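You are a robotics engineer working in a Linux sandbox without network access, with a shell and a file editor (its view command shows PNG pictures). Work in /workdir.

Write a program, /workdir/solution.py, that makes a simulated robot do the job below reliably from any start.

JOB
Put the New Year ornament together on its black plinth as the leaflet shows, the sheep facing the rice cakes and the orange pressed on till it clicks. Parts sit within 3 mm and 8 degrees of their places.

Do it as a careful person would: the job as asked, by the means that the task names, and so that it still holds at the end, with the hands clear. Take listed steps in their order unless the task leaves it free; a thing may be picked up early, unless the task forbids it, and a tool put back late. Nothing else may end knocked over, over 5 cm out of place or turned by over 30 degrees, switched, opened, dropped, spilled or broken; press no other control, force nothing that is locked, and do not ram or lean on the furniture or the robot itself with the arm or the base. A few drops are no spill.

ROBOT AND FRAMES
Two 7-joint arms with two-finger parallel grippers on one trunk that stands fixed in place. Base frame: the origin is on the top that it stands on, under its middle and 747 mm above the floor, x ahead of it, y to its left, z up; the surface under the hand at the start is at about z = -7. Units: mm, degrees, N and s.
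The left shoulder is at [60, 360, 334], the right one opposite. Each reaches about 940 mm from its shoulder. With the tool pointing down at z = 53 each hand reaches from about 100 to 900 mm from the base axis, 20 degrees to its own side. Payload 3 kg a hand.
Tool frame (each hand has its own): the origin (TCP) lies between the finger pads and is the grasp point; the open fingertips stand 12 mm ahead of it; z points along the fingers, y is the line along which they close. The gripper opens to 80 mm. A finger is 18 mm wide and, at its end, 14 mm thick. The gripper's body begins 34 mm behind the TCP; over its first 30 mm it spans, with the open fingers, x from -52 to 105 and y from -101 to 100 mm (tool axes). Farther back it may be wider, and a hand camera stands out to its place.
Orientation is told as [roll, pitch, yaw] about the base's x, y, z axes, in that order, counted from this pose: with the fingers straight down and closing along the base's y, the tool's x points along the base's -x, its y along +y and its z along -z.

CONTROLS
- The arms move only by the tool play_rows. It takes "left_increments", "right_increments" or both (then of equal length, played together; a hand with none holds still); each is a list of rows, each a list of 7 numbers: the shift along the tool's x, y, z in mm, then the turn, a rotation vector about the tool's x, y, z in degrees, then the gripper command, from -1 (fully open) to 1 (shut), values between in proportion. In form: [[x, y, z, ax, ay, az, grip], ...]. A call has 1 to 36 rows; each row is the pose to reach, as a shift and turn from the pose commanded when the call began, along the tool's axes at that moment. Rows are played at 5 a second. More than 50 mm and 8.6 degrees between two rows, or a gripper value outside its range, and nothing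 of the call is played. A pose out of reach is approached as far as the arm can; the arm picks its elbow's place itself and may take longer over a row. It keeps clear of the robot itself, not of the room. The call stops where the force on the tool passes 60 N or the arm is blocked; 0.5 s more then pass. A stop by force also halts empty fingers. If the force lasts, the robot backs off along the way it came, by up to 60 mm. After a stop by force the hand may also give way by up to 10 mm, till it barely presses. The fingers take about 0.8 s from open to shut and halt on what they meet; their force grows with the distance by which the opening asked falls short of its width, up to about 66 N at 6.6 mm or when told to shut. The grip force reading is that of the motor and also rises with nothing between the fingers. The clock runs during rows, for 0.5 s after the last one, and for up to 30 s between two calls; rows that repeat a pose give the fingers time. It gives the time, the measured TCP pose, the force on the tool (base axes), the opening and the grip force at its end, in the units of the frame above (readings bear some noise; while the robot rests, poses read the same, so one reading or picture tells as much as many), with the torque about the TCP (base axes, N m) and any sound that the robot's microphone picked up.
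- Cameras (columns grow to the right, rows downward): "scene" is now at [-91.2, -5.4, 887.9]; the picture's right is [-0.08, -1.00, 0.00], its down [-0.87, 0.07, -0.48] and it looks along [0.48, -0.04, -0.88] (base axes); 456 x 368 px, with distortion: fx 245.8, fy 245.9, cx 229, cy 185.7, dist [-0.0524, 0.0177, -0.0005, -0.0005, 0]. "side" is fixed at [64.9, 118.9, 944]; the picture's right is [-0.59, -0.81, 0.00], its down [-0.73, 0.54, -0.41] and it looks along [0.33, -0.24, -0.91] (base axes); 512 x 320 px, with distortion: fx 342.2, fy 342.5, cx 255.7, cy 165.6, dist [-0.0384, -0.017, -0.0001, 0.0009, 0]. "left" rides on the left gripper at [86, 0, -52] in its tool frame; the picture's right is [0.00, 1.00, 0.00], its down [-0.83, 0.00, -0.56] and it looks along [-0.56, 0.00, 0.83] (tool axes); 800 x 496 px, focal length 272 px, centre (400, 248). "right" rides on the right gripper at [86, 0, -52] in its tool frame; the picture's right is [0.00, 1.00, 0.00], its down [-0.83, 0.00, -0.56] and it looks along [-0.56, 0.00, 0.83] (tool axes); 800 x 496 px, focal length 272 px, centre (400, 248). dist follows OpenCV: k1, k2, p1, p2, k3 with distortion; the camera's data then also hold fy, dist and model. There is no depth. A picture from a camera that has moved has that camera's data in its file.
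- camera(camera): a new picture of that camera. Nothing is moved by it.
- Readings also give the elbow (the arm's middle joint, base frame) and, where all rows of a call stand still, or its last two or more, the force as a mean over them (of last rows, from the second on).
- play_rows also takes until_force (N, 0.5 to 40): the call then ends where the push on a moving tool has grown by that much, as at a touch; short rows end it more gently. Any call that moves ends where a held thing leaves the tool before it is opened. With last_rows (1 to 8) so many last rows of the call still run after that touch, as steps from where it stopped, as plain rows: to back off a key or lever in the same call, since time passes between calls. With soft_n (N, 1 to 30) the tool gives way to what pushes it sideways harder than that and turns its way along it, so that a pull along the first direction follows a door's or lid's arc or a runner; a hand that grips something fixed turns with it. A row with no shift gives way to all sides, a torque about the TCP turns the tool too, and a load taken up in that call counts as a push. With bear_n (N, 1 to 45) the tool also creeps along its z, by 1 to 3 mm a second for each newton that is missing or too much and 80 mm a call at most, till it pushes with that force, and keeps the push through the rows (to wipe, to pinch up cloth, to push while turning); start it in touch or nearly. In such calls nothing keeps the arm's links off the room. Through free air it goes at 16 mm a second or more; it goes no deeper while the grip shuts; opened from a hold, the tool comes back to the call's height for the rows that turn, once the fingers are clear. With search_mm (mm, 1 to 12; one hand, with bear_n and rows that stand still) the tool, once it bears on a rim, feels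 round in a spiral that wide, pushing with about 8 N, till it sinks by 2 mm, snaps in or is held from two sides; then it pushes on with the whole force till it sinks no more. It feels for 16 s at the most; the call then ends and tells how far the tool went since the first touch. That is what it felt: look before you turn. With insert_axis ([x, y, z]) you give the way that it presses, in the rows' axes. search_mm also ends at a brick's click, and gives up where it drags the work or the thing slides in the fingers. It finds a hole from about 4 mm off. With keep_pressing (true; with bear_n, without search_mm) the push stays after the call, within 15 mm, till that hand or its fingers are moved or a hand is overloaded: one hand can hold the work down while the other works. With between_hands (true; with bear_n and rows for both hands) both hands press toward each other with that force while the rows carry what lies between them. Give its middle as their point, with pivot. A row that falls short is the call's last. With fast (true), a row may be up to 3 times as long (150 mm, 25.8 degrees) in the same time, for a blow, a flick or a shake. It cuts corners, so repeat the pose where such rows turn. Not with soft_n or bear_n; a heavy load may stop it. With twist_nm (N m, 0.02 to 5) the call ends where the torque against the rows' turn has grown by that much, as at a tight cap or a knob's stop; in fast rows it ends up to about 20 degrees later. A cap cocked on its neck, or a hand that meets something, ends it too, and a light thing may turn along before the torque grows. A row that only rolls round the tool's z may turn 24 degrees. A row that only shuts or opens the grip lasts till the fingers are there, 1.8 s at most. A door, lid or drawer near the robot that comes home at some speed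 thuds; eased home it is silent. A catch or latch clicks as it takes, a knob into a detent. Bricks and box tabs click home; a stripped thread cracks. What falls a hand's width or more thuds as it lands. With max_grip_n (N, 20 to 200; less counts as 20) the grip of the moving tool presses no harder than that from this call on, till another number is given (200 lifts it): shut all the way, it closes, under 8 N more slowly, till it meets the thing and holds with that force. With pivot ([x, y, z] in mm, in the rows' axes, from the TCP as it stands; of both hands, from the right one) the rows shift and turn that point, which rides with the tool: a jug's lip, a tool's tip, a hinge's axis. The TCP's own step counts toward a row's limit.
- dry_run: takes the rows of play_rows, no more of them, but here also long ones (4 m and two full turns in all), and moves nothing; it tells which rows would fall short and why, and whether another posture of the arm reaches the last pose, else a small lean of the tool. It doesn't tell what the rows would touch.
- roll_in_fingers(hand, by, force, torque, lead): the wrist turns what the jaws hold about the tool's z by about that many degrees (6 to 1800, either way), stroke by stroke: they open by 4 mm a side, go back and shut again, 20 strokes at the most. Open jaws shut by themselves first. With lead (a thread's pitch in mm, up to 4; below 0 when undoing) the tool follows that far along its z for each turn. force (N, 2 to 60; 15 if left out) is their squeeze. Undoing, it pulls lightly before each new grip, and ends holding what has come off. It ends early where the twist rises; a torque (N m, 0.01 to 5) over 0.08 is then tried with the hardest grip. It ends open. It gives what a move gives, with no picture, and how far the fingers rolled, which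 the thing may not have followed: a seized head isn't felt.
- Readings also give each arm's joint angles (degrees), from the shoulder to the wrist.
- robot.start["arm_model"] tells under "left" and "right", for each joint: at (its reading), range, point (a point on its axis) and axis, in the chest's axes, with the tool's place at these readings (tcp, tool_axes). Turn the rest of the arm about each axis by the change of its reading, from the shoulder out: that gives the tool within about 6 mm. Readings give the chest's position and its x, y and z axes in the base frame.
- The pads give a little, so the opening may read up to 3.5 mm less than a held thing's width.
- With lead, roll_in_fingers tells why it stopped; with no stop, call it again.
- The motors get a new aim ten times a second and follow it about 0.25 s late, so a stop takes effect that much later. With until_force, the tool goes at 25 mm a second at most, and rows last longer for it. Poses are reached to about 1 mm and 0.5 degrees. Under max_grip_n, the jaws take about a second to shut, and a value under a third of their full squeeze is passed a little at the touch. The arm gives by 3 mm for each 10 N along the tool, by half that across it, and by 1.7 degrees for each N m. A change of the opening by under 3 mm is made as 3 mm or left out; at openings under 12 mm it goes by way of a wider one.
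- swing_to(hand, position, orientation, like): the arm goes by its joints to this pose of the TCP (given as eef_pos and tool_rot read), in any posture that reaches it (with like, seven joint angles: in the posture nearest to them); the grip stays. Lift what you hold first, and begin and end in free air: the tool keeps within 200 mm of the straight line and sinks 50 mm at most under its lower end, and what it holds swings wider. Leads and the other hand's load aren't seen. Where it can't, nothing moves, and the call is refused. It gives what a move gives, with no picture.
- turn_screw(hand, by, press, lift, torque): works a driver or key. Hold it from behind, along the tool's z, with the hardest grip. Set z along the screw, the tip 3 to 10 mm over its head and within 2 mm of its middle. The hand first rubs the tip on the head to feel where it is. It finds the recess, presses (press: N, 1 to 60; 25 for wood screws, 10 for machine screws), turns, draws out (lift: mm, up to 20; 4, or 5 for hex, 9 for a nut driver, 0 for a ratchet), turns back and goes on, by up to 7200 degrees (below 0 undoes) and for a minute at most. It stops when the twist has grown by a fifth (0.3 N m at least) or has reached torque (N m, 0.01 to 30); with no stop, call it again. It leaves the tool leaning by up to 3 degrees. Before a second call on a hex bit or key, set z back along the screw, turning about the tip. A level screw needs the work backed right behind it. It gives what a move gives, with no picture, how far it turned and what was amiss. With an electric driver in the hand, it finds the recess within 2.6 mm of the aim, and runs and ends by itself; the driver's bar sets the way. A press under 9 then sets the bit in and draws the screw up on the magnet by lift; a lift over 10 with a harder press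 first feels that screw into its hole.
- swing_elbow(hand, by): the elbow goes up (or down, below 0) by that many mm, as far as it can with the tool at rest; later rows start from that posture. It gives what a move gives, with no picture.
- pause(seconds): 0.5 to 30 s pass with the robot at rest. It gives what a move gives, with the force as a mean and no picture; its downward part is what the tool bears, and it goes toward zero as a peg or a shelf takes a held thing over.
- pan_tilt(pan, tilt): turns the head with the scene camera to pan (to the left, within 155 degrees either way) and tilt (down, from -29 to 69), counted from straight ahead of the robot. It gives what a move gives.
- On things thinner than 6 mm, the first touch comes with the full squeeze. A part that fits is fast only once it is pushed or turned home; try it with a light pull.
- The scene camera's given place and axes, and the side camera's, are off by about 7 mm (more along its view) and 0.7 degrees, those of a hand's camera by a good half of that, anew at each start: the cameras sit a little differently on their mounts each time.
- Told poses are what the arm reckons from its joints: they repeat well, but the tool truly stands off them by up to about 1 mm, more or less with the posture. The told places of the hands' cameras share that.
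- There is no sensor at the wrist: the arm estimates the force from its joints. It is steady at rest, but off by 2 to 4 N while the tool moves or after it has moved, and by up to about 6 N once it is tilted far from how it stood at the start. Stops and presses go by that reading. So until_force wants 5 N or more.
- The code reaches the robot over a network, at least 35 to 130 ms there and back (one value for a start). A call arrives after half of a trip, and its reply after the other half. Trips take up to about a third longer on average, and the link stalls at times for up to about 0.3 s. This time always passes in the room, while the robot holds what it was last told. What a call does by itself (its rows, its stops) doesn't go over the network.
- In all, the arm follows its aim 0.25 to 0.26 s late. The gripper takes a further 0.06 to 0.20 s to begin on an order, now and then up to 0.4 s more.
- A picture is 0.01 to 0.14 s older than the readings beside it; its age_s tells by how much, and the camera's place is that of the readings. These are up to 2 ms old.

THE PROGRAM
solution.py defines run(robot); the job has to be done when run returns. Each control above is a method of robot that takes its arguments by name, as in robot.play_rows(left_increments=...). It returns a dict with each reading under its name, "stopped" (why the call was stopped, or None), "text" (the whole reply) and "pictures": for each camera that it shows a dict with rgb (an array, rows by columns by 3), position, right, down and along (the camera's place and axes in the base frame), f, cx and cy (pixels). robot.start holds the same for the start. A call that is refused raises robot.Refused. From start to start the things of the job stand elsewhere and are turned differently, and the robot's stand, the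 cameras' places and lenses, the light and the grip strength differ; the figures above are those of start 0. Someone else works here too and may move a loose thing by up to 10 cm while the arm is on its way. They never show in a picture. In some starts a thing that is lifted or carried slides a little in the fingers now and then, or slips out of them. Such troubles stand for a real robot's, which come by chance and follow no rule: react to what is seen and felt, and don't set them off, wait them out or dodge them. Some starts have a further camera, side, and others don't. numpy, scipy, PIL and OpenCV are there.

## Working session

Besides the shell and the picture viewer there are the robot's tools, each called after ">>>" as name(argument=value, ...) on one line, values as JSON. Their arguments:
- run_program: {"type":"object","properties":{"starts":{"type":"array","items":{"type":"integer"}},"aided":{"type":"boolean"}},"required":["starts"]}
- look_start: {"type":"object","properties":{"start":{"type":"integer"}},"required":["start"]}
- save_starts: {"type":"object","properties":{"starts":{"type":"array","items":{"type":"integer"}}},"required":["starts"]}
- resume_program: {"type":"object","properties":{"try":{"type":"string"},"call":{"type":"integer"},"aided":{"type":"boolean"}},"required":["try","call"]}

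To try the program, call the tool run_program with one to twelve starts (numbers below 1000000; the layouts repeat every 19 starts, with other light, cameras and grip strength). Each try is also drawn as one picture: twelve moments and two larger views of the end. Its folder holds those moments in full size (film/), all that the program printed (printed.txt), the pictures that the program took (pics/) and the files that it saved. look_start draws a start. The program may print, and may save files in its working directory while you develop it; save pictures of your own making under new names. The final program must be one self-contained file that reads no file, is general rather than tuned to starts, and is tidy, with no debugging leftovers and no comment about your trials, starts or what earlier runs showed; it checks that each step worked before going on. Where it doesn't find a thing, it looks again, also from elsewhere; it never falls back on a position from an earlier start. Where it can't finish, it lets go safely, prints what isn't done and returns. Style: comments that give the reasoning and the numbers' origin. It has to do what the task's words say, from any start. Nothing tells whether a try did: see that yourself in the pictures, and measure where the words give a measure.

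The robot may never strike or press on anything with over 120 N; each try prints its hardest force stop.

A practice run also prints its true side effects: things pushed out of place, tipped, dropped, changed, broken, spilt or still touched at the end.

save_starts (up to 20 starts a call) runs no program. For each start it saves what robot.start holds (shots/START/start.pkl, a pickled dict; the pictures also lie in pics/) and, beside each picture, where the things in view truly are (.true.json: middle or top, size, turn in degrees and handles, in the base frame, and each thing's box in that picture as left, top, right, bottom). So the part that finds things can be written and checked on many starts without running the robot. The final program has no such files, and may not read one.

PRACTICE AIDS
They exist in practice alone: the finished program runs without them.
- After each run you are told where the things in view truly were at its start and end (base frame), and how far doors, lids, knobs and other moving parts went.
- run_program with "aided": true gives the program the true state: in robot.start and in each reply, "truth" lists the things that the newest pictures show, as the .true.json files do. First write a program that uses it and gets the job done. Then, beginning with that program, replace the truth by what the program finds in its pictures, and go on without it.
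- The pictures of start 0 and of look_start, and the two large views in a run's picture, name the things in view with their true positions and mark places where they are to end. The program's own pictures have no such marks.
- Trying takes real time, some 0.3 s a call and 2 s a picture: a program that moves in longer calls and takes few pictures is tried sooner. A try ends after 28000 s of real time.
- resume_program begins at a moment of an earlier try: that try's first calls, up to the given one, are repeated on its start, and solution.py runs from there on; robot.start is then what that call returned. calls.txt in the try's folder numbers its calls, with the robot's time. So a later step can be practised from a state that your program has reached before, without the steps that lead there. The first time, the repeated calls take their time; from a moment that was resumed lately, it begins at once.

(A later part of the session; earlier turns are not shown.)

```bash
cd /workdir; cat src/40_vision.py src/45_scene.py
```

```text
# ---------------------------------------------------------------- seeing
# A thing is measured by laying its model's edges on the edges in pictures of the hands' cameras.

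LEAST, TYPICAL, MOST = np.array(list(PAINTS.values()), np.float32).transpose(2, 0, 1)
VIVID = [list(PAINTS).index(paint) for paint in ('red', 'orange', 'gold', 'green', 'white')]
BLUR = np.float32([0.06, 0.1, 0.2])  # how softly a paint's range ends, in each of its measures


def likeness(tones, paint):
    """1 where a colour lies in the paint's range, falling to 0 outside it."""
    excess = np.maximum(np.maximum(LEAST[paint] - tones, tones - MOST[paint]), 0) / BLUR
    return np.exp(-0.5 * (excess ** 2).sum(-1))


class Thing:
    """A model and where it is."""

    def __init__(self, name, shape, pose):
        self.name, self.shape, self.pose = name, shape, pose

    def at(self, pose):
        return Thing(self.name, self.shape, pose)

    @property
    def middle(self):
        return carry(self.pose, self.shape.middle)

    @property
    def bottom(self):
        return carry(self.pose, self.shape.corners)[:, 2].min()

    def distance(self, other):
        """How far it is from another thing; below 0 where it reaches into that."""
        return other.shape.distance(carry(inv(other.pose) @ self.pose, self.shape.cloud[::5])).min()

    def cast(self, origin, rays):
        back = inv(self.pose)
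        return self.shape.cast(carry(back, origin), rays @ back[:3, :3].T)


class View:
    """A picture from a hand's camera."""

    def __init__(self, picture, arm):
        self.arm, self.tool, self.told = arm, arm.pose, frame(picture['position'])
        self.told[:3, :3] = Rotation.from_matrix(np.c_[picture['right'], picture['down'], picture['along']]).as_matrix()
        self.focal, self.centre = picture['f'], np.array([picture['cx'], picture['cy']]) - 0.5
        self.rgb = picture['rgb'].astype(np.float32)
        # Paper, fingers and cakes are white, so the palest tenth of the picture shows its colour cast.
        colours = self.rgb[::3, ::3].reshape(-1, 3)
        colours = colours[colours.max(1) <= max(249, np.median(colours.max(1)))]
        self.white = np.median(colours[colours.min(1) >= np.percentile(colours.min(1), 90)], 0) + 1
        self.fingers = [Thing('finger', FINGER, self.tool @ finger) for finger in finger_frames(arm.gap)]
        self.held = [arm.held.at(self.tool @ arm.held.pose)] if arm.held else []

    @property
    def pose(self):
        return self.told @ self.arm.mount_error

    def project(self, points):
        local = carry(inv(self.pose), points)
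        return self.centre + self.focal * local[..., :2] / np.maximum(local[..., 2:], 1)

    def rays(self, pixels):
        return np.c_[(pixels - self.centre) / self.focal, np.ones(len(pixels))] @ self.pose[:3, :3].T

    def shows(self, pixels, margin=4):
        return (np.abs(pixels - self.centre) < self.centre - margin).all(-1)

    def colours(self, pixels):
        return cv2.remap(self.rgb, pixels.astype(np.float32), None, cv2.INTER_LINEAR)

    def tones(self, colours):
        """The measures in which PAINTS are told; the 0.08 keeps the grain of dark places down."""
        return np.log(colours / self.white + 0.08) @ np.float32([[1, 0, 0.5], [-1, 1, 0.5], [0, -1, 0]])

    def hidden(self, points, others):
        """Which points lie behind the fingers, what they hold or the other things."""
        eye, hidden = self.pose[:3, 3], np.zeros(len(points), bool)
        rays = points - eye
        lengths = norm(rays, axis=1)
        for other in self.fingers + self.held + list(others):
            to = other.middle - eye
            near = ~hidden & (norm(np.cross(rays, to), axis=1) < other.shape.radius * lengths)
            if near.any():
                hidden[near] = (1 - other.cast(eye, rays[near])[0]) * lengths[near] > 0.3
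        return hidden


def outline(thing, eye, focal, spacing, wanted=None):
    """Points on the edges of a thing that show from the eye, spacing pixels apart; for each a step of one
    pixel across the edge, and the paints before and behind that step."""
    shape, back = thing.shape, inv(thing.pose)
    edges, origin = shape.edges, carry(back, eye)
    first, second = edges[:, 6:9] @ origin + edges[:, 9] > 0, edges[:, 10:13] @ origin + edges[:, 13] > 0
    sharp = (edges[:, 6:9] * edges[:, 10:13]).sum(1) < 0.5  # gentler creases are shaded smoothly
    edges = edges[(first != second) | first & sharp]
    a, b = carry(thing.pose, edges[:, :3]) - eye, carry(thing.pose, edges[:, 3:6]) - eye
    across = np.cross(a, b)
    lengths = focal * norm(across, axis=1) / (norm(a, axis=1) * norm(b, axis=1))
    marks = np.arange(spacing / 2, lengths.sum(), spacing)
    k = np.searchsorted(np.cumsum(lengths), marks)
    rays = a[k] + ((np.cumsum(lengths)[k] - marks) / lengths[k])[:, None] * (b - a)[k]
    steps = across[k] * (norm(rays, axis=1) / norm(across[k], axis=1) / focal)[:, None]
    keep = np.flatnonzero(wanted(eye + rays)) if wanted else np.arange(len(rays))
    keep = keep[(1 - thing.cast(eye, rays[keep])[0]) * norm(rays[keep], axis=1) < 0.3]
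    rays, steps = rays[keep], steps[keep]
    far, piece, face = [r.reshape(2, -1) for r in thing.cast(eye, np.vstack([rays - 0.7 * steps, rays + 0.7 * steps]))]
    paints, normals = np.where(np.isfinite(far), shape.paints[piece], 0), shape.planes[face, :3]
    jump = np.abs(np.diff(np.minimum(far, 9), axis=0))[0] * norm(rays, axis=1) > 4
    real = (paints[0] != paints[1]) | (paints[0] > 0) & (jump | ((normals[0] * normals[1]).sum(1) < 0.5))
    return eye + rays[real], steps[real], paints[:, real]


class Edges:
    """A thing's outline in one view, with the offset and the strength of the picture's edge at each point."""

    def __init__(self, thing, view, reach, others=(), spacing=3):
        points, steps, paints = outline(thing, view.pose[:3, 3], view.focal, spacing,
                                        lambda points: view.shows(view.project(points)))
        clear = ~(view.hidden(points - 3 * steps, others) | view.hidden(points + 3 * steps, others))
        self.view, self.points, paints = view, points[clear], paints[:, clear]
        pixels = view.project(self.points)
        along = view.project(self.points + 0.01 * np.cross(self.points - view.pose[:3, 3], steps[clear])) - pixels
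        along /= norm(along, axis=1)[:, None]
        self.normals = along @ [[0, -1], [1, 0]]
        self.counts = np.where(paints[0] == paints[1], 0.4, 1.0)  # a crease shows only in a lucky light
        self.offsets = self.strengths = np.zeros(0)
        if not len(pixels):
            return
        offsets = np.arange(-reach - 1.5, reach + 1.6, 0.5)
        lines = pixels[:, None] + offsets[:, None] * self.normals[:, None]
        strips = [view.colours(lines + side * along[:, None]) for side in (-1, 0, 1)]
        colours = sum(strips) / 3
        change, sideways = norm(colours[:, 2:] - colours[:, :-2], axis=2), norm(strips[2] - strips[0], axis=2)[:, 3:-3]
        before, here, after = change[:, 1:-3], change[:, 2:-2], change[:, 3:-1]
        tones = view.tones(colours)
        # An edge counts if it is distinct, runs the right way, and has the right paints on its two sides.
        least = 4 + 0.05 * norm(colours[:, 3:-3], axis=2)
        strength = here ** 2 / (here ** 2 + least ** 2 + 0.6 * sideways ** 2) * (here >= before) * (here > after)
        seen, expected = (tones[:, 6:] - tones[:, :-6]) / BLUR, (TYPICAL[paints[1]] - TYPICAL[paints[0]]) / BLUR
        agreement = (seen * expected[:, None]).sum(2) / (norm(seen, axis=2) * norm(expected, axis=1)[:, None] + 1e-6)
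        sure = np.clip(norm(expected, axis=1) / 2 - 0.5, 0, 1)[:, None]
        strength *= 1 - sure * np.clip(0.6 - 1.2 * agreement, 0, 1)
        strength *= (0.6 + 0.4 * likeness(tones[:, :-6], paints[0, :, None])) * (0.6 + 0.4 * likeness(tones[:, 6:], paints[1, :, None]))
        offsets = offsets[3:-3] + 0.25 * (before - after) / np.minimum(before - 2 * here + after, -1e-6)
        best = np.arange(len(pixels)), (strength * np.exp(-(np.minimum(np.abs(offsets), 99) / reach) ** 2)).argmax(1)
        self.strengths = strength[best]
        self.offsets = np.where(self.strengths > 0, offsets[best], 0)
        # The models are good to about 0.15 mm. Errors along an outline hang together, so many points
        # tell little more than twenty.
        noise = np.hypot(0.15 + reach / 15, 0.15 * view.focal / norm(self.points - view.pose[:3, 3], axis=1))
        self.weights = self.strengths * self.counts / (1 + (self.offsets / (0.3 + reach / 4)) ** 2) ** 2
        self.weights *= 20 / (20 + len(pixels)) / noise ** 2

    def slopes(self):
        """How far the offsets move with a shift of each point (base axes), and with the camera's pose."""
        local = carry(inv(self.view.pose), self.points)
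        slopes = self.view.focal / local[:, 2:] * np.c_[self.normals, -(self.normals * local[:, :2]).sum(1) / local[:, 2]]
        return slopes @ self.view.pose[:3, :3].T, -np.c_[slopes, np.radians(np.cross(local, slopes))]


def support(thing, views, others=()):
    """The share of a thing's outline that the pictures bear out, and how many of its points they show."""
    found = shown = 0
    for view in views:
        edges = Edges(thing, view, 2, others)
        found += (edges.counts * edges.strengths * np.exp(-(edges.offsets / 1.3) ** 2)).sum()
        shown += edges.counts.sum()
    return found / (shown + 3), shown


def fit(thing, views, slack, reaches, others=(), pivot=None, calibrate=0.0):
    """The thing moved onto its edges in the pictures, looking as many pixels far as each of reaches in turn.
    slack is how far it may be off, in shifts along and turns about the axes of pivot. With calibrate, the
    share by which its size may be off, that size and the mounts of the cameras are fitted, too."""
    pivot = frame(thing.middle) if pivot is None else pivot
    arms = list(dict.fromkeys(view.arm for view in views)) if calibrate else []
    slack = np.r_[slack, calibrate or 1e-6, [3, 3, 5, 0.4, 0.4, 0.4] * len(arms)]
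    unknowns = np.r_[np.zeros(7), [x for arm in arms for x in (*arm.mount_error[:3, 3], *turn_of(arm.mount_error))]]
    start = inv(pivot) @ thing.pose
    for reach in reaches:
        normal, pull = np.diag(slack ** -2.0), -unknowns / slack ** 2
        for view in views:
            edges = Edges(thing, view, reach, others, max(2.5, reach * 0.7))
            if len(edges.points):
                slopes, camera = edges.slopes()
                slopes, levers = slopes @ pivot[:3, :3], carry(inv(pivot), edges.points) - unknowns[:3]
                rows = np.column_stack([slopes, np.radians(np.cross(levers, slopes)), (levers * slopes).sum(1),
                                        *[camera * (arm is view.arm) for arm in arms]])
                normal += rows.T @ (rows * edges.weights[:, None])
                pull += rows.T @ (edges.offsets * edges.weights)
        unknowns += np.linalg.solve(normal, pull)
        size = np.diag([1 + unknowns[6]] * 3 + [1]) if calibrate else np.eye(4)
        thing = thing.at(pivot @ frame(unknowns[:3], unknowns[3:6]) @ size @ start)
        for arm, error in zip(arms, unknowns[7:].reshape(-1, 6)):
            arm.mount_error = frame(error[:3], error[3:])
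    return thing


def best_fit(guesses, views, slack, reach, others=(), pivot=None):
    """The support of the guess that fits best, and that guess fitted."""
    fits = [fit(guess, views, slack, np.geomspace(reach, 1.5, 5), others, pivot) for guess in guesses]
    return max(((support(thing, views, others)[0], thing) for thing in fits), key=lambda found: found[0])


class Map:
    """Pictures laid on level planes and averaged, to find where a model's view from above fits in."""
    TURNS = 8  # directions of edges that are told apart

    def __init__(self, views, centre, half, step, blind=()):
        self.views, self.step, self.layers = views, step, {}
        self.size = tuple(int(2 * h / step) for h in half)
        self.corner = np.array(centre[:2]) - half
        self.pictures = []
        for view in views:
            fine = step * view.focal / max(view.pose[2, 3] - centre[2], 80)  # pixels to a cell
            clear = np.ones(view.rgb.shape[:2], np.uint8)
            for thing in view.fingers + view.held + list(blind):
                for piece in thing.shape.pieces:
                    cv2.fillConvexPoly(clear, cv2.convexHull(view.project(carry(thing.pose, piece)).astype(np.int32)), 0)
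            self.pictures.append(np.dstack([cv2.GaussianBlur(view.rgb, (0, 0), 0.3 * fine), cv2.erode(clear, np.ones((9, 9)))]))

    def layer(self, height):
        """For each cell at that height, how like each paint it is and how like an edge in each direction."""
        if height not in self.layers:
            total, seen = np.zeros((len(PAINTS) + self.TURNS, *self.size[::-1]), np.float32), 0
            cells = np.array([[self.step, 0, self.corner[0]], [0, self.step, self.corner[1]], [0, 0, height], [0, 0, 1]])
            for view, picture in zip(self.views, self.pictures):
                lens = np.array([[view.focal, 0, view.centre[0]], [0, view.focal, view.centre[1]], [0, 0, 1]])
                warp = lens @ inv(view.pose)[:3] @ cells
                flat = cv2.warpPerspective(picture, warp, self.size, flags=cv2.INTER_LINEAR | cv2.WARP_INVERSE_MAP)
                depth = warp[2, 0] * np.arange(self.size[0]) + warp[2, 1] * np.arange(self.size[1])[:, None] + warp[2, 2]
                weight = cv2.erode(flat[..., 3], np.ones((3, 3))) * (depth > 20) * np.float32(300 / np.maximum(depth, 150))
                tones = view.tones(flat[..., :3])
                gx, gy = [cv2.Sobel(tones / BLUR, -1, k, 1 - k, scale=1 / 8) for k in (1, 0)]
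                xx, xy, yy = [(a * b) @ np.ones(3, np.float32) for a, b in ((gx, gx), (gx, gy), (gy, gy))]
                for paint in range(1, len(PAINTS)):
                    total[paint] += weight * likeness(tones, paint)
                for k, a in enumerate(np.arange(self.TURNS) * 2 * np.pi / self.TURNS):
                    along = np.maximum(((xx - yy) * float(np.cos(a)) + 2 * xy * float(np.sin(a))) / (xx + yy + 0.12), 0)
                    total[len(PAINTS) + k] += weight * cv2.dilate(along ** 2, np.ones((2, 2)))
                seen = seen + weight
            self.layers[height] = total / (seen + 0.3)
        return self.layers[height]

    def match(self, points, slopes, paints, weights, yaw):
        """For each cell, the weighted sum of what lies under a set of marks that is centred there and turned
        by yaw. A mark asks for its paint or, where it has none, for an edge with its slope."""
        (w, h), total, rise = self.size, np.zeros(self.size[::-1], np.float32), 2 * self.step
        shifts = np.round(carry(spin(yaw), points)[:, :2] / self.step).astype(int)
        kinds = np.where(paints, paints, len(PAINTS) + np.round((slopes + yaw) * self.TURNS / 180).astype(int) % self.TURNS)
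        for z, kind, (x, y), weight in zip(points[:, 2].tolist(), kinds, shifts.tolist(), weights.tolist()):
            layer = self.layer(rise * round(z / rise))
            total[max(-y, 0):h - y, max(-x, 0):w - x] += weight * layer[kind, max(y, 0):h + y, max(x, 0):w + x]
        return total

    def search(self, thing, yaws, count):
        """The best few places for a thing that lies as this one does, turned by any of the yaws."""
        thing = thing.at(frame((*-thing.middle[:2], 0)) @ thing.pose)
        eye, radius = thing.middle + 3000 * UP, thing.shape.radius
        points, steps, paints = outline(thing, eye, 3000 / self.step, max(1.0, radius / self.step / 12),
                                        lambda points: points[:, 2] < 150)  # what is higher shows in too few views
        # Each edge should show, with the thing's paint on its side of it and not on the other.
        marks = [(point, np.degrees(np.arctan2(step[1], step[0])), 0, 1) for point, step in zip(points, steps)]
        for side, way in (0, -1), (1, 1):
            for point, step, paint, other in zip(points, steps, paints[side], paints[1 - side]):
                if paint and paint != other:
                    marks += [(point + way * step, 0, paint, 0.6), (point - way * step * (1 if other else 2), 0, paint, -0.6)]
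        marks = [*map(np.array, zip(*marks))]
        scores = np.array([self.match(*marks, yaw) for yaw in yaws]) / len(points)
        # And none of its vivid paints may be missing.
        rays = np.c_[np.mgrid[-radius:radius:24j, -radius:radius:24j].reshape(2, -1).T, np.full(576, -3000)]
        far, piece, _ = thing.cast(eye, rays)
        hit = np.isfinite(far)
        points, paints = eye + rays[hit] * far[hit, None], thing.shape.paints[piece[hit]]
        for paint in VIVID:
            patch = points[paints == paint]
            if len(patch) > 0.06 * len(points):
                patch = patch[::len(patch) // 12 + 1]
                ones = np.ones(len(patch), int)
                scores *= np.minimum([0.3 + 1.4 * self.match(patch, ones, paint * ones, ones / len(ones), yaw) for yaw in yaws], 1)
        found, spread = [], int(max(12, radius / 3) / self.step)
        for _ in range(count):
            k, y, x = np.unravel_index(scores.argmax(), scores.shape)
            place = frame((*(self.corner + (x * self.step, y * self.step)), 0)) @ spin(yaws[k])
            found.append(thing.at(place @ thing.pose))
            scores[np.abs(wrap(yaws - yaws[k])) < 60, max(y - spread, 0):y + spread, max(x - spread, 0):x + spread] = 0
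        return found


# ---------------------------------------------------------------- what is where

SURE, FOUND, DOUBTED = 0.5, 0.3, 0.2  # a thing in its place has a support of 0.4 to 0.8, a mere guess of about 0.1
WHOLE_TABLE = (370, 0), (290, 640)  # middle and half size of the part of the table that the arms work on


def turned(name, pose):
    """The poses that look like this one."""
    return np.array([pose @ spin(a) for a in (range(0, 360, 15) if name in ROUND else [0])])


class Scene:
    """The table and the things on it, as last seen."""

    def __init__(self):
        self.table = -5.0  # the middle of its range, until it is measured
        self.leaflet = self.plinth = None
        self.trays, self.loose = [], []
        self.placed = {}  # the part of each step that is done
        self.resize(0.965)

    def resize(self, scale):
        self.scale = scale
        self.shapes = {name: Shape(model, 1 if name in ('leaflet', 'easel') else scale) for name, model in MODELS.items()}

    def new(self, name, turn=(0, 0, 0), floor=0.0):
        """A thing turned like that, with its lowest point that far over the table."""
        shape, pose = self.shapes[name], frame(turn=turn)
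        return Thing(name, shape, raised(pose, self.table + floor - carry(pose, shape.corners)[:, 2].min()))

    def others(self, *things):
        return [t for t in (self.plinth, *self.trays, *self.loose, *self.placed.values()) if t and t not in things]

    def seat(self, step):
        return self.plinth.pose @ frame(np.multiply(step.seat, self.scale))

    def goals(self, step):
        """The poses in which a part may be let go at its seat, each with a cost."""
        seat = self.seat(step)
        goals = [(0, pose) for pose in turned(step.name, seat)]
        if step.name == 'sheep':
            # The bamboo behind it is in the way of an upright hand. Tipped forward on its front edge by up
            # to 14 degrees, the sheep's base still fits its shallow socket, and falls back into it.
            edge = frame((0, -10.7 * self.scale, 0))
            goals += [(1 + tip / 10, seat @ frame((0, 0.5, 0)) @ edge @ frame(turn=(tip, 0, 0)) @ inv(edge)) for tip in (8, 11, 14)]
        return goals

    def lifted(self, tool, part):
        """Where the hand goes with a part that it has just gripped: out of any rack or socket, or off the peg."""
        on_peg = norm(carry(inv(self.plinth.pose), part.middle)[:2] - np.multiply((0, -12), self.scale)) < 10
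        return raised(tool, 65 if on_peg else 30)

    def missing(self):
        """The names of the parts whose places aren't known."""
        wanted = collections.Counter(step.name for step in STEPS)
        return list((wanted - collections.Counter(part.name for part in self.others())).elements())

    def move_plinth(self, pose):
        for part in self.placed.values():
            part.pose = pose @ inv(self.plinth.pose) @ part.pose
        self.plinth.pose = pose

    def grounded(self, thing):
        """The thing let down on to the table or, if it is a part, on to what is under most of its middle."""
        eye = np.array((*thing.middle[:2], self.table + 1000))
        rays = np.array(list(itertools.product((-9, 0, 9), (-9, 0, 9), [-1000])), float)
        bases = [t for t in self.others() if t not in self.loose] if thing.name in RESTS else []
        drop = np.percentile(np.min([base.cast(eye, rays)[0] for base in bases] + [np.ones(9)], 0), 75)
        return thing.at(raised(thing.pose, eye[2] - 1000 * drop - thing.bottom))

    def settle(self, thing, views, others, off=6.0):
        """Fit a resting thing that is up to off mm out; gives its support and the thing."""
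        views = sorted((v for v in views if v.shows(v.project(thing.middle), -thing.shape.radius)),
                       key=lambda v: norm(v.pose[:3, 3] - thing.middle))[:4]
        if not views:
            return 0, thing
        axis = thing.pose[:3, 2]
        rolls = thing.name in ('bamboo', *ROUND) and abs(axis[2]) < 0.3
        tilt = 0.3 if abs(axis[2]) > 0.99 else 4
        pivot = frame(thing.middle) @ spin(np.degrees(np.arctan2(axis[1], axis[0])))
        slack = off, off, 0.6, 30 if rolls else tilt, tilt, 12 * min(1, 50 / thing.shape.radius)
        reach = np.clip(off * views[0].focal / norm(views[0].pose[:3, 3] - thing.middle), 3, 14)
        return best_fit([thing], views, slack, reach, others, pivot)

    def pin_down(self, thing, views, others, off=6.0):
        """Like settle. But an edge may be taken for its neighbour, so a poor fit is begun again from all round."""
        fits = [self.settle(thing, views, others, min(off, 4))]
        if fits[0][0] < SURE:
            fits += [self.settle(thing.at(frame(carry(spin(a), (off, 0, 0))) @ thing.pose), views, others, 0.75 * off)
                     for a in range(0, 360, 60)]
        return max(fits, key=lambda found: found[0])

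    def chart(self, views, area=WHOLE_TABLE, step=3.0, blind=()):
        """A map of that part of the table, leaving out the leaflet, which has pictures of all the parts."""
        return Map(views, (*area[0], self.table), np.array(area[1]), step, [t for t in (self.leaflet, *blind) if t])

    def find(self, name, chart, yaws=(-180, 180), floor=0.0):
        """The likeliest place on the chart for one more thing of that name, lying any way, and its support."""
        others, finds = [o for o in self.others() if not o.name == name == 'plinth'], []
        taken = [o.middle for o in others if (o.name in RESTS) == (name in RESTS)]
        solids = [self.plinth] if name in RESTS else []
        for turn in RESTS.get(name, [(0, 0, 0)]):
            thing = self.new(name, turn, floor)
            step = min(30, np.degrees(1.5 * chart.step / np.abs(thing.shape.corners[:, :2]).max()))
            turns = np.zeros(1) if name in ROUND and turn[1] % 180 == 0 else np.arange(*yaws, step)
            guesses = [t for t in map(self.grounded, chart.search(thing, turns, 14))
                       if all(norm(t.middle - middle) > 18 for middle in taken) and all(t.distance(o) > -7 for o in solids)]
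            fits = [self.settle(t, chart.views, others, 2 * chart.step) for t in guesses[:5 if finds else 10]]
            if fits:
                best = max(fits, key=lambda found: found[0])[1]
                finds.append(self.pin_down(self.grounded(best), chart.views, others, 1.5 * chart.step))
                if finds[-1][0] > SURE and name not in ROUND:  # those look much the same either way up
                    break
        # Parts mostly stand upright, so another rest has to be clearly better.
        return max(finds, key=lambda found: found[0] + 0.04 * found[1].pose[2, 2], default=(0, None))

    def find_tray(self, chart):
        """Add a tray, turned so that its rack fits, and the screen or the sign if it stands in that rack."""
        score, tray = self.find('tray', chart, (0, 180))
        if score < DOUBTED:
            return
        options = []
        for name, turn in itertools.product(RACKS, (0, 90, 180, 270)):
            if all(other.name != name + ' tray' for other in self.trays):
                whole = Thing(name + ' tray', self.shapes[name + ' tray'], tray.pose @ spin(turn))
                whole = self.settle(whole, chart.views, self.others(), 4)[1]
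                score, part = self.settle(self.racked(whole), chart.views, self.others() + [whole], 2)
                options.append((score + 2 * support(whole, chart.views, self.others() + [part])[0], score, whole, part))
        _, score, whole, part = max(options, key=lambda option: option[0])
        self.trays.append(self.grounded(self.pin_down(self.grounded(whole), chart.views, self.others() + [part], 3)[1]))
        if score > DOUBTED and part.name in self.missing():
            self.loose.append(part)

    def racked(self, tray):
        name = tray.name.split()[0]
        return Thing(name, self.shapes[name], tray.pose @ frame(np.multiply(RACKS[name], self.scale)))

    def find_missing(self, views, area=WHOLE_TABLE):
        """Look in the pictures for whatever has no known place. The plinth's colours are much like the
        parts', so it comes last."""
        chart = self.chart(views, area, blind=[self.plinth, *self.placed.values()])
        for _ in range(2 - len(self.trays)):
            self.find_tray(chart)
        for name in self.missing():
            for score, part in self.candidates(name, chart):
                if score > FOUND:
                    self.loose.append(part)
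                    break

    def candidates(self, name, chart):
        """Places for a part with their supports: in its rack, anywhere on the chart, and close by or on the plinth."""
        for tray in self.trays:
            if tray.name == name + ' tray':
                yield self.pin_down(self.racked(tray), chart.views, self.others(), 2)
        yield self.find(name, chart, floor=FLOOR / 2)
        chart = self.chart(chart.views, (self.plinth.middle[:2], (190, 190)))
        score, part = max((self.find(name, chart, floor=floor) for floor in (0, SLAB, STAND)), key=lambda found: found[0])
        yield score - 0.08, part
```

```bash
cd /workdir; cat src/50_plan.py; cat dev/plan_all.py
```

```text
# ---------------------------------------------------------------- planning

HOVER = 70.0  # the hand looks at a part from this far back, and leaves it by as much
MOST_LEAN = 65.0

Grip = collections.namedtuple('Grip', 'pose width cost')  # pose: the tool in the part's frame
Pick = collections.namedtuple('Pick', 'arm joints grip legs rest')  # the way from that posture to over the part, and on from there


@functools.lru_cache(None)
def grips(name, shape, scale):
    """The ways to hold a part: both pads meet it well, and the hand's body stays off it. The pads are soft,
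    so a part that they meet far from their middles tips over between them, and a small slide loses it."""
    found = []
    for point, yaws, cost in PINCHES[name]:
        for yaw, lean, back in itertools.product(yaws, range(-135, 136, 15), (0, 3, 5, 7, 9, 11)):
            pose = backed(tool_pose(np.multiply(point, scale), yaw) @ frame(turn=(0, lean, 0)), back)
            points = carry(inv(pose), shape.cloud)
            x, y, z = points.T
            passed, padded = y[(np.abs(x) < 10) & (z < 13)], points[(np.abs(x) < 9) & (-7 < z) & (z < 12)]
            if len(padded) and np.ptp(passed) - np.ptp(padded[:, 1]) < 0.8:
                ends = padded[:, 1].min(), padded[:, 1].max()
                off = max(norm(padded[np.abs(padded[:, 1] - end) < 0.6].mean(0)[::2] - (0, 2.5)) for end in ends)
                pose = pose @ frame((0, sum(ends) / 2, 0))
                if off < 7.5 and HAND.distance(carry(inv(pose), shape.cloud[z < -25])).min(initial=99) > 3:
                    found.append(Grip(pose, np.ptp(ends), cost + 0.025 * off ** 2 + 0.03 * back))
    return found


def lean_cost(tool):
    lean = np.degrees(np.arccos(max(-1, min(1, -tool[2, 2]))))
    return (lean / 40) ** 2 if lean < MOST_LEAN else np.inf


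def stretch_cost(arm, tool):
    """An arm works best with its wrist some 480 mm from its shoulder, and hardly folds to under 290."""
    way = norm(tool[:3, 3] - 210 * tool[:3, 2] - arm.shoulder)
    return ((way - 480) / 350) ** 2 + max(0, 310 - way) / 15


class Planner:
    """Finds grips and ways that keep clear of the scene as it is now, leaving out the part in question."""

    def __init__(self, scene, part=None, leeway=0.0):
        self.scene, self.things = scene, scene.others(part)
        self.leeway = leeway  # a plan that is under way may cut its margins by this much
        easel = [Thing('easel', scene.shapes['easel'], scene.leaflet.pose)] if scene.leaflet else []
        # The screen has play in its slot, and may lean either way.
        leaning = [t.at(t.pose @ frame(turn=(lean, 0, 0))) for t in self.things if t.name == 'screen' for lean in (-3, 3)]
        self.room = Room(scene.table, [carry(t.pose, t.shape.cloud) for t in self.things + easel + leaning])
        self.top = max((carry(t.pose, t.shape.corners)[:, 2].max() - scene.table for t in self.things), default=0)

    def stance_cost(self, tool, gap, part, depth=0.0):
        """How bad it is to stand there round a part, to get away along the fingers or straight up out of a
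        socket that deep, and to see the part or the socket's rim from there."""
        floor, body, fingers = part.bottom, np.inf, np.inf
        if fingertips(tool, gap) < floor + 1 - self.leeway:
            return np.inf
        for pose in [backed(tool, way) for way in (0, 12, 35, HOVER)] + [raised(tool, (depth + 30) * k) for k in (0.3, 0.6, 1)]:
            body, fingers = np.minimum((body, fingers), self.room.hand_clearance(pose, gap, floor))
            if body < 2 - self.leeway or fingers < 1.2 - self.leeway:
                return np.inf
        eye, target = carry(raised(tool, 15), CAMERA), part.pose[:3, 3] + depth * UP if depth else part.middle
        hidden = any(thing.cast(eye, (target - eye)[None])[0][0] < 0.8 for thing in self.things)
        return (max(0, 15 - body) / 9) ** 2 + (max(0, 7 - fingers) / 4) ** 2 + hidden

    def clear(self, poses, gap, held, margin):
        for pose in poses:
            if min(self.room.hand_clearance(pose, gap)) < margin - self.leeway:
                return False
            if held and self.room.part_clearance(pose @ held.pose, held.shape) < min(margin, 15) - self.leeway:
                return False
        return True

    def reach(self, arm, joints, poses):
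        """The joints at the end of a path, if the arm can follow it with its links clear."""
        track = arm.model.follow(joints, poses)
        if track is not None and all(self.room.arm_clearance(arm, q, pose) > 5 - 3 * self.leeway
                                     for q, pose in zip(track[::-2], poses[::-2])):
            return track[-1] if track else joints

    def route(self, arm, joints, start, goal, gap, held=None, lowest=0):
        """Up, across and down again: the three legs and the joints at their end, or None. Things may have been
        moved, so it crosses over the tallest of them. It may bow forward, as the arm can't fold tightly
        enough to pass close by its shoulder."""
        hang = max(12, goal[2, 3] - carry(goal @ held.pose, held.shape.corners)[:, 2].min()) if held else 12
        level = max(min(start[2, 3], goal[2, 3]), self.scene.table + max(lowest, self.top + hang + 12))
        for extra, bow in itertools.product((0, 360, -360), (0, 70, 140)):
            if abs(wrap(unfold(goal)[3] - unfold(start)[3]) + extra) > 320 or bow > norm(goal[:2, 3] - start[:2, 3]) / 2:
                continue
            for height in np.arange(level, max(level, 400) + 1, 35):
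                a, b = (raised(pose, max(0, height - pose[2, 3])) for pose in (start, goal))
                across = line(a, b, extra, 20, bow)
                if self.clear(across[2:-2], gap, held, 22) and self.clear(across[:2] + across[-2:] + line(b, goal, step=20), gap, held, 2):
                    legs = [line(start, a), line(a, b, extra, bow=bow), line(b, goal)]
                    legs = [[] if np.allclose(leg[-1], begin) else leg for leg, begin in zip(legs, (start, a, b))]
                    end = self.reach(arm, joints, sum(legs, []))
                    if end is not None:
                        return legs, end
                    break

    def postures(self, arm, tool):
        """Postures high over the table from which the arm may come down to that pose."""
        x, y, _ = backed(tool, 150)[:3, 3] - arm.shoulder
        bearing = np.clip(np.degrees(np.arctan2(y, x)), -75, 75)
        for elbow, turns in itertools.product((0, 30, -30), (0, 360, -360)):
            joints = arm.posture(bearing, unfold(tool)[3] + turns, elbow)
            if arm.model.limits[0, 6] + 10 < joints[6] < arm.model.limits[1, 6] - 10:
                yield joints

    def placings(self, arm, part, grip, goals, depth):
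        """The best few goals to which that arm can take a part in that grip, with their costs, best first."""
        def rated():
            rough = [(cost + lean_cost(goal @ grip.pose) + stretch_cost(arm, goal @ grip.pose), goal) for cost, goal in goals]
            for cost, goal in sorted((option for option in rough if option[0] < np.inf), key=lambda option: option[0]):
                cost += self.stance_cost(goal @ grip.pose, grip.width + RELEASE, part.at(goal), depth)
                if cost < np.inf:
                    yield cost, goal

        return sorted(itertools.islice(rated(), 16), key=lambda option: option[0])

    def carries(self, arm, joints, start, part, grip, options, depth):
        """Ways to get the part from start to those goals, best first: each goal, the legs to over it, and the
        legs down to it and away."""
        def effort(option):
            return option[0] + abs(wrap(unfold(option[1] @ grip.pose)[3] - unfold(start)[3])) / 400

        for _, goal in sorted(options, key=effort)[:8]:
            tool = goal @ grip.pose
            over = raised(tool, depth + 25)
            way = self.route(arm, joints, start, over, grip.width, part.at(inv(grip.pose)))
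            rest = [line(over, tool), line(tool, backed(tool, HOVER))]
            if way and self.reach(arm, way[1], sum(rest, [])) is not None:
                yield goal, way[0], rest

    def picks(self, arms, part, goals, depth, shunned=(), patience=50):
        """Arms, postures and grips that take the part to one of the goals, best first.
        Candidates are rated by their leans at first, and fully only when they come to the top."""
        ways = grips(part.name, part.shape, self.scene.scale) if goals else []
        placings = functools.lru_cache(None)(lambda arm, k: self.placings(arm, part, ways[k], goals, depth))
        queue, count, poses = [], itertools.count(), turned(part.name, part.pose)
        for (k, grip), arm in itertools.product(enumerate(ways), arms):
            tools = [tool for tool in poses @ grip.pose if lean_cost(tool) < np.inf]
            least = tools and min(cost + lean_cost(goal @ grip.pose) + stretch_cost(arm, goal @ grip.pose) for cost, goal in goals)
            queue += [(grip.cost + least + lean_cost(tool) + stretch_cost(arm, tool), next(count), least, 0, k, arm, tool)
                      for tool in tools if least < np.inf]
        heapq.heapify(queue)
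        failed = list(shunned) * 2
        while queue and len(failed) < 2 * len(shunned) + patience:
            cost, _, assumed, counted, k, arm, tool = heapq.heappop(queue)
            # What is like a failed try comes later.
            cost += sum(other is arm and np.trace(pose[:3, :3].T @ tool[:3, :3]) > 2.5 for other, pose in failed[counted:])
            if assumed is not None:
                cost += self.stance_cost(tool, min(ways[k].width + SPARE, OPEN), part)
                cost += placings(arm, k)[0][0] - assumed if cost < np.inf and placings(arm, k) else np.inf
            if cost == np.inf:
                continue
            if queue and cost > queue[0][0]:
                heapq.heappush(queue, (cost, next(count), None, len(failed), k, arm, tool))
                continue
            failed.append((arm, tool))
            hover, lifted = backed(tool, HOVER), self.scene.lifted(tool, part)
            down_and_up = [line(hover, tool), line(tool, lifted)]
            for joints in self.postures(arm, tool):
                way = self.route(arm, joints, arm.model.forward(joints)[0], hover, ways[k].width + SPARE)
                end = self.reach(arm, way[1], sum(down_and_up, [])) if way else None
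                onward = end is not None and next(self.carries(arm, end, lifted, part, ways[k], placings(arm, k), depth), None)
                if onward:
                    yield Pick(arm, joints, ways[k]._replace(pose=inv(part.pose) @ tool), way[0], down_and_up + onward[1] + onward[2])
                    break

    def spots(self, part):
        """The most open places to set a part down, with their costs: flat ones on the trays, and on the table
        between the job's own things, where nothing foreign lies."""
        scene, reach = self.scene, 0.8 * part.shape.radius + 8
        known = [carry(t.pose, t.shape.corners)[:, :2] for t in self.things]
        hull = ConvexHull(np.vstack(known + [carry(scene.leaflet.pose, [(-150, -98, 0), (150, -98, 0)])[:, :2]])).equations
        spots = np.mgrid[200:620:12, -500:500:12].reshape(2, -1).T
        heights = self.room.points[:, 2] - scene.table
        rims, standing = (cKDTree(self.room.points[heights > least, :2]).query(spots)[0] for least in (FLOOR + 2, 26))
        costs = (np.maximum(130 - standing, 0) / 80) ** 2 + (norm(spots - (420, 0), axis=1) / 450) ** 2
        costs[(rims < reach) | ((spots @ hull[:, :2].T + hull[:, 2]).max(1) > -reach)] = np.inf
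        for _ in range(6):
            if costs.min() < np.inf:
                yield costs.min(), spots[costs.argmin()]
                costs[norm(spots - spots[costs.argmin()], axis=1) < 70] = np.inf

    def stations(self, part, turns):
        """Goals for setting a part down for a while, in any of these attitudes."""
        return [(cost, self.scene.grounded(part.at(frame((*(spot - part.at(turn).middle[:2]), 0)) @ turn)).pose)
                for cost, spot in self.spots(part) for turn in turns]

    def waypoints(self, part, seat):
        """Lists of goals that bring a part nearer to how it is to stand at its seat, the most helpful first."""
        scene, yaws = self.scene, [spin(heading(seat) + a) for a in range(0, 360, 60)]
        now = part.pose.copy()
        now[:3, 3] = 0
        if part.name in RACKS:  # these can't stand by themselves
            yield [(0, scene.racked(tray).pose @ spin(a)) for tray in scene.trays if tray.name == part.name + ' tray' for a in (0, 180)]
        else:
            for rest in (frame(turn=turn) for turn in RESTS[part.name]):
                if rest[2, 2] > min(now[2, 2] + 0.2, 0.99):
                    yield self.stations(part, [yaw @ rest for yaw in yaws])
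        if now[2, 2] < 0.9:
            yield self.stations(part, [yaw @ now for yaw in yaws])

    def detours(self, arms, part, step):
        """For a part that no grip takes straight to its seat: what to move first, and to which goals. Best
        are those from which the seat can be reached. If the part is boxed in, a neighbour has to go."""
        scene, doubtful = self.scene, []

        def onward(goal):
            return any(self.picks(arms, part.at(goal), scene.goals(step), step.depth * scene.scale, patience=4))

        for goals in self.waypoints(part, scene.seat(step)):
            goals = [(cost, goal) for cost, goal in goals if max(apart(goal, part.pose)) > 30]
            if any(self.picks(arms, part, goals, RACK_DEPTH, patience=25)):
                yield part, [(cost, goal) for cost, goal in goals if onward(goal)]
                doubtful.append((part, goals))
        yield from doubtful
        for other in sorted(scene.loose, key=lambda other: norm(other.middle - part.middle))[1:4]:
            if norm(other.middle - part.middle) < 150:
                yield other, [(cost, goal) for cost, goal in next(Planner(scene, other).waypoints(other, other.pose))
                              if norm(other.at(goal).middle - part.middle) > 150]
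exec(open('/workdir/dev/lib.py').read())
for S in map(int,sys.argv[1:]):
    tr=truth_of(S)
    if not tr: continue
    st=pickle.load(open(f'shots/{S}/start.pkl','rb')); arms=[Arm(NS(start=st),s) for s in SIDE]
    sc=true_scene(tr); out=[]; t0=time.time()
    for step in STEPS:
        goal=sc.seat(step)
        for attempt in range(5):
            c=[t for t in sc.loose if t.name==step.name]
            if not c: out.append(step.name+'?'); break
            part=c[0]; P=Planner(sc,part); pk=next(P.picks(arms,part,sc.goals(step),step.depth*sc.scale),None)
            if pk:
                u=unfold(pk.grip.pose); g=P.placings(pk.arm,part,pk.grip,sc.goals(step),step.depth*sc.scale)
                l=lambda T:round(angle_between(T[:3,2],-UP))
                out.append(f'{step.name[:3]} {pk.arm.side[0]}'+(f' y{u[3]:.0f}' if step.name=='bamboo' else f' z{u[2]:.0f}' if step.name in ROUND else '')+(f' {l(part.pose@pk.grip.pose)}/{l(g[0][1]@pk.grip.pose)}' if norm(u[4:])>1 or step.name=='sheep' else '')+(f' z{u[2]:.0f} tip{angle_between(g[0][1][:3,2],UP):.0f} c{g[0][0]:.1f}' if step.name=='sheep' else ''))
                sc.loose.remove(part); break
            for o,goals in P.detours(arms,part,step):
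                pk=goals and next(Planner(sc,o).picks(arms,o,goals,17),None)
                if pk: break
            if not pk: out.append(step.name.upper()+' NONE'); sc.loose.remove(part); break
            g=Planner(sc,o).placings(pk.arm,o,pk.grip,goals,17); o.pose=g[0][1]; out.append(f'[{o.name[:3]}->{o.middle.round()} {o.pose[2,2]:.1f}]')
        sc.placed[step]=Thing(step.name,sc.shapes[step.name],goal)
    print(S,'; '.join(out),round(time.time()-t0),flush=True)
```

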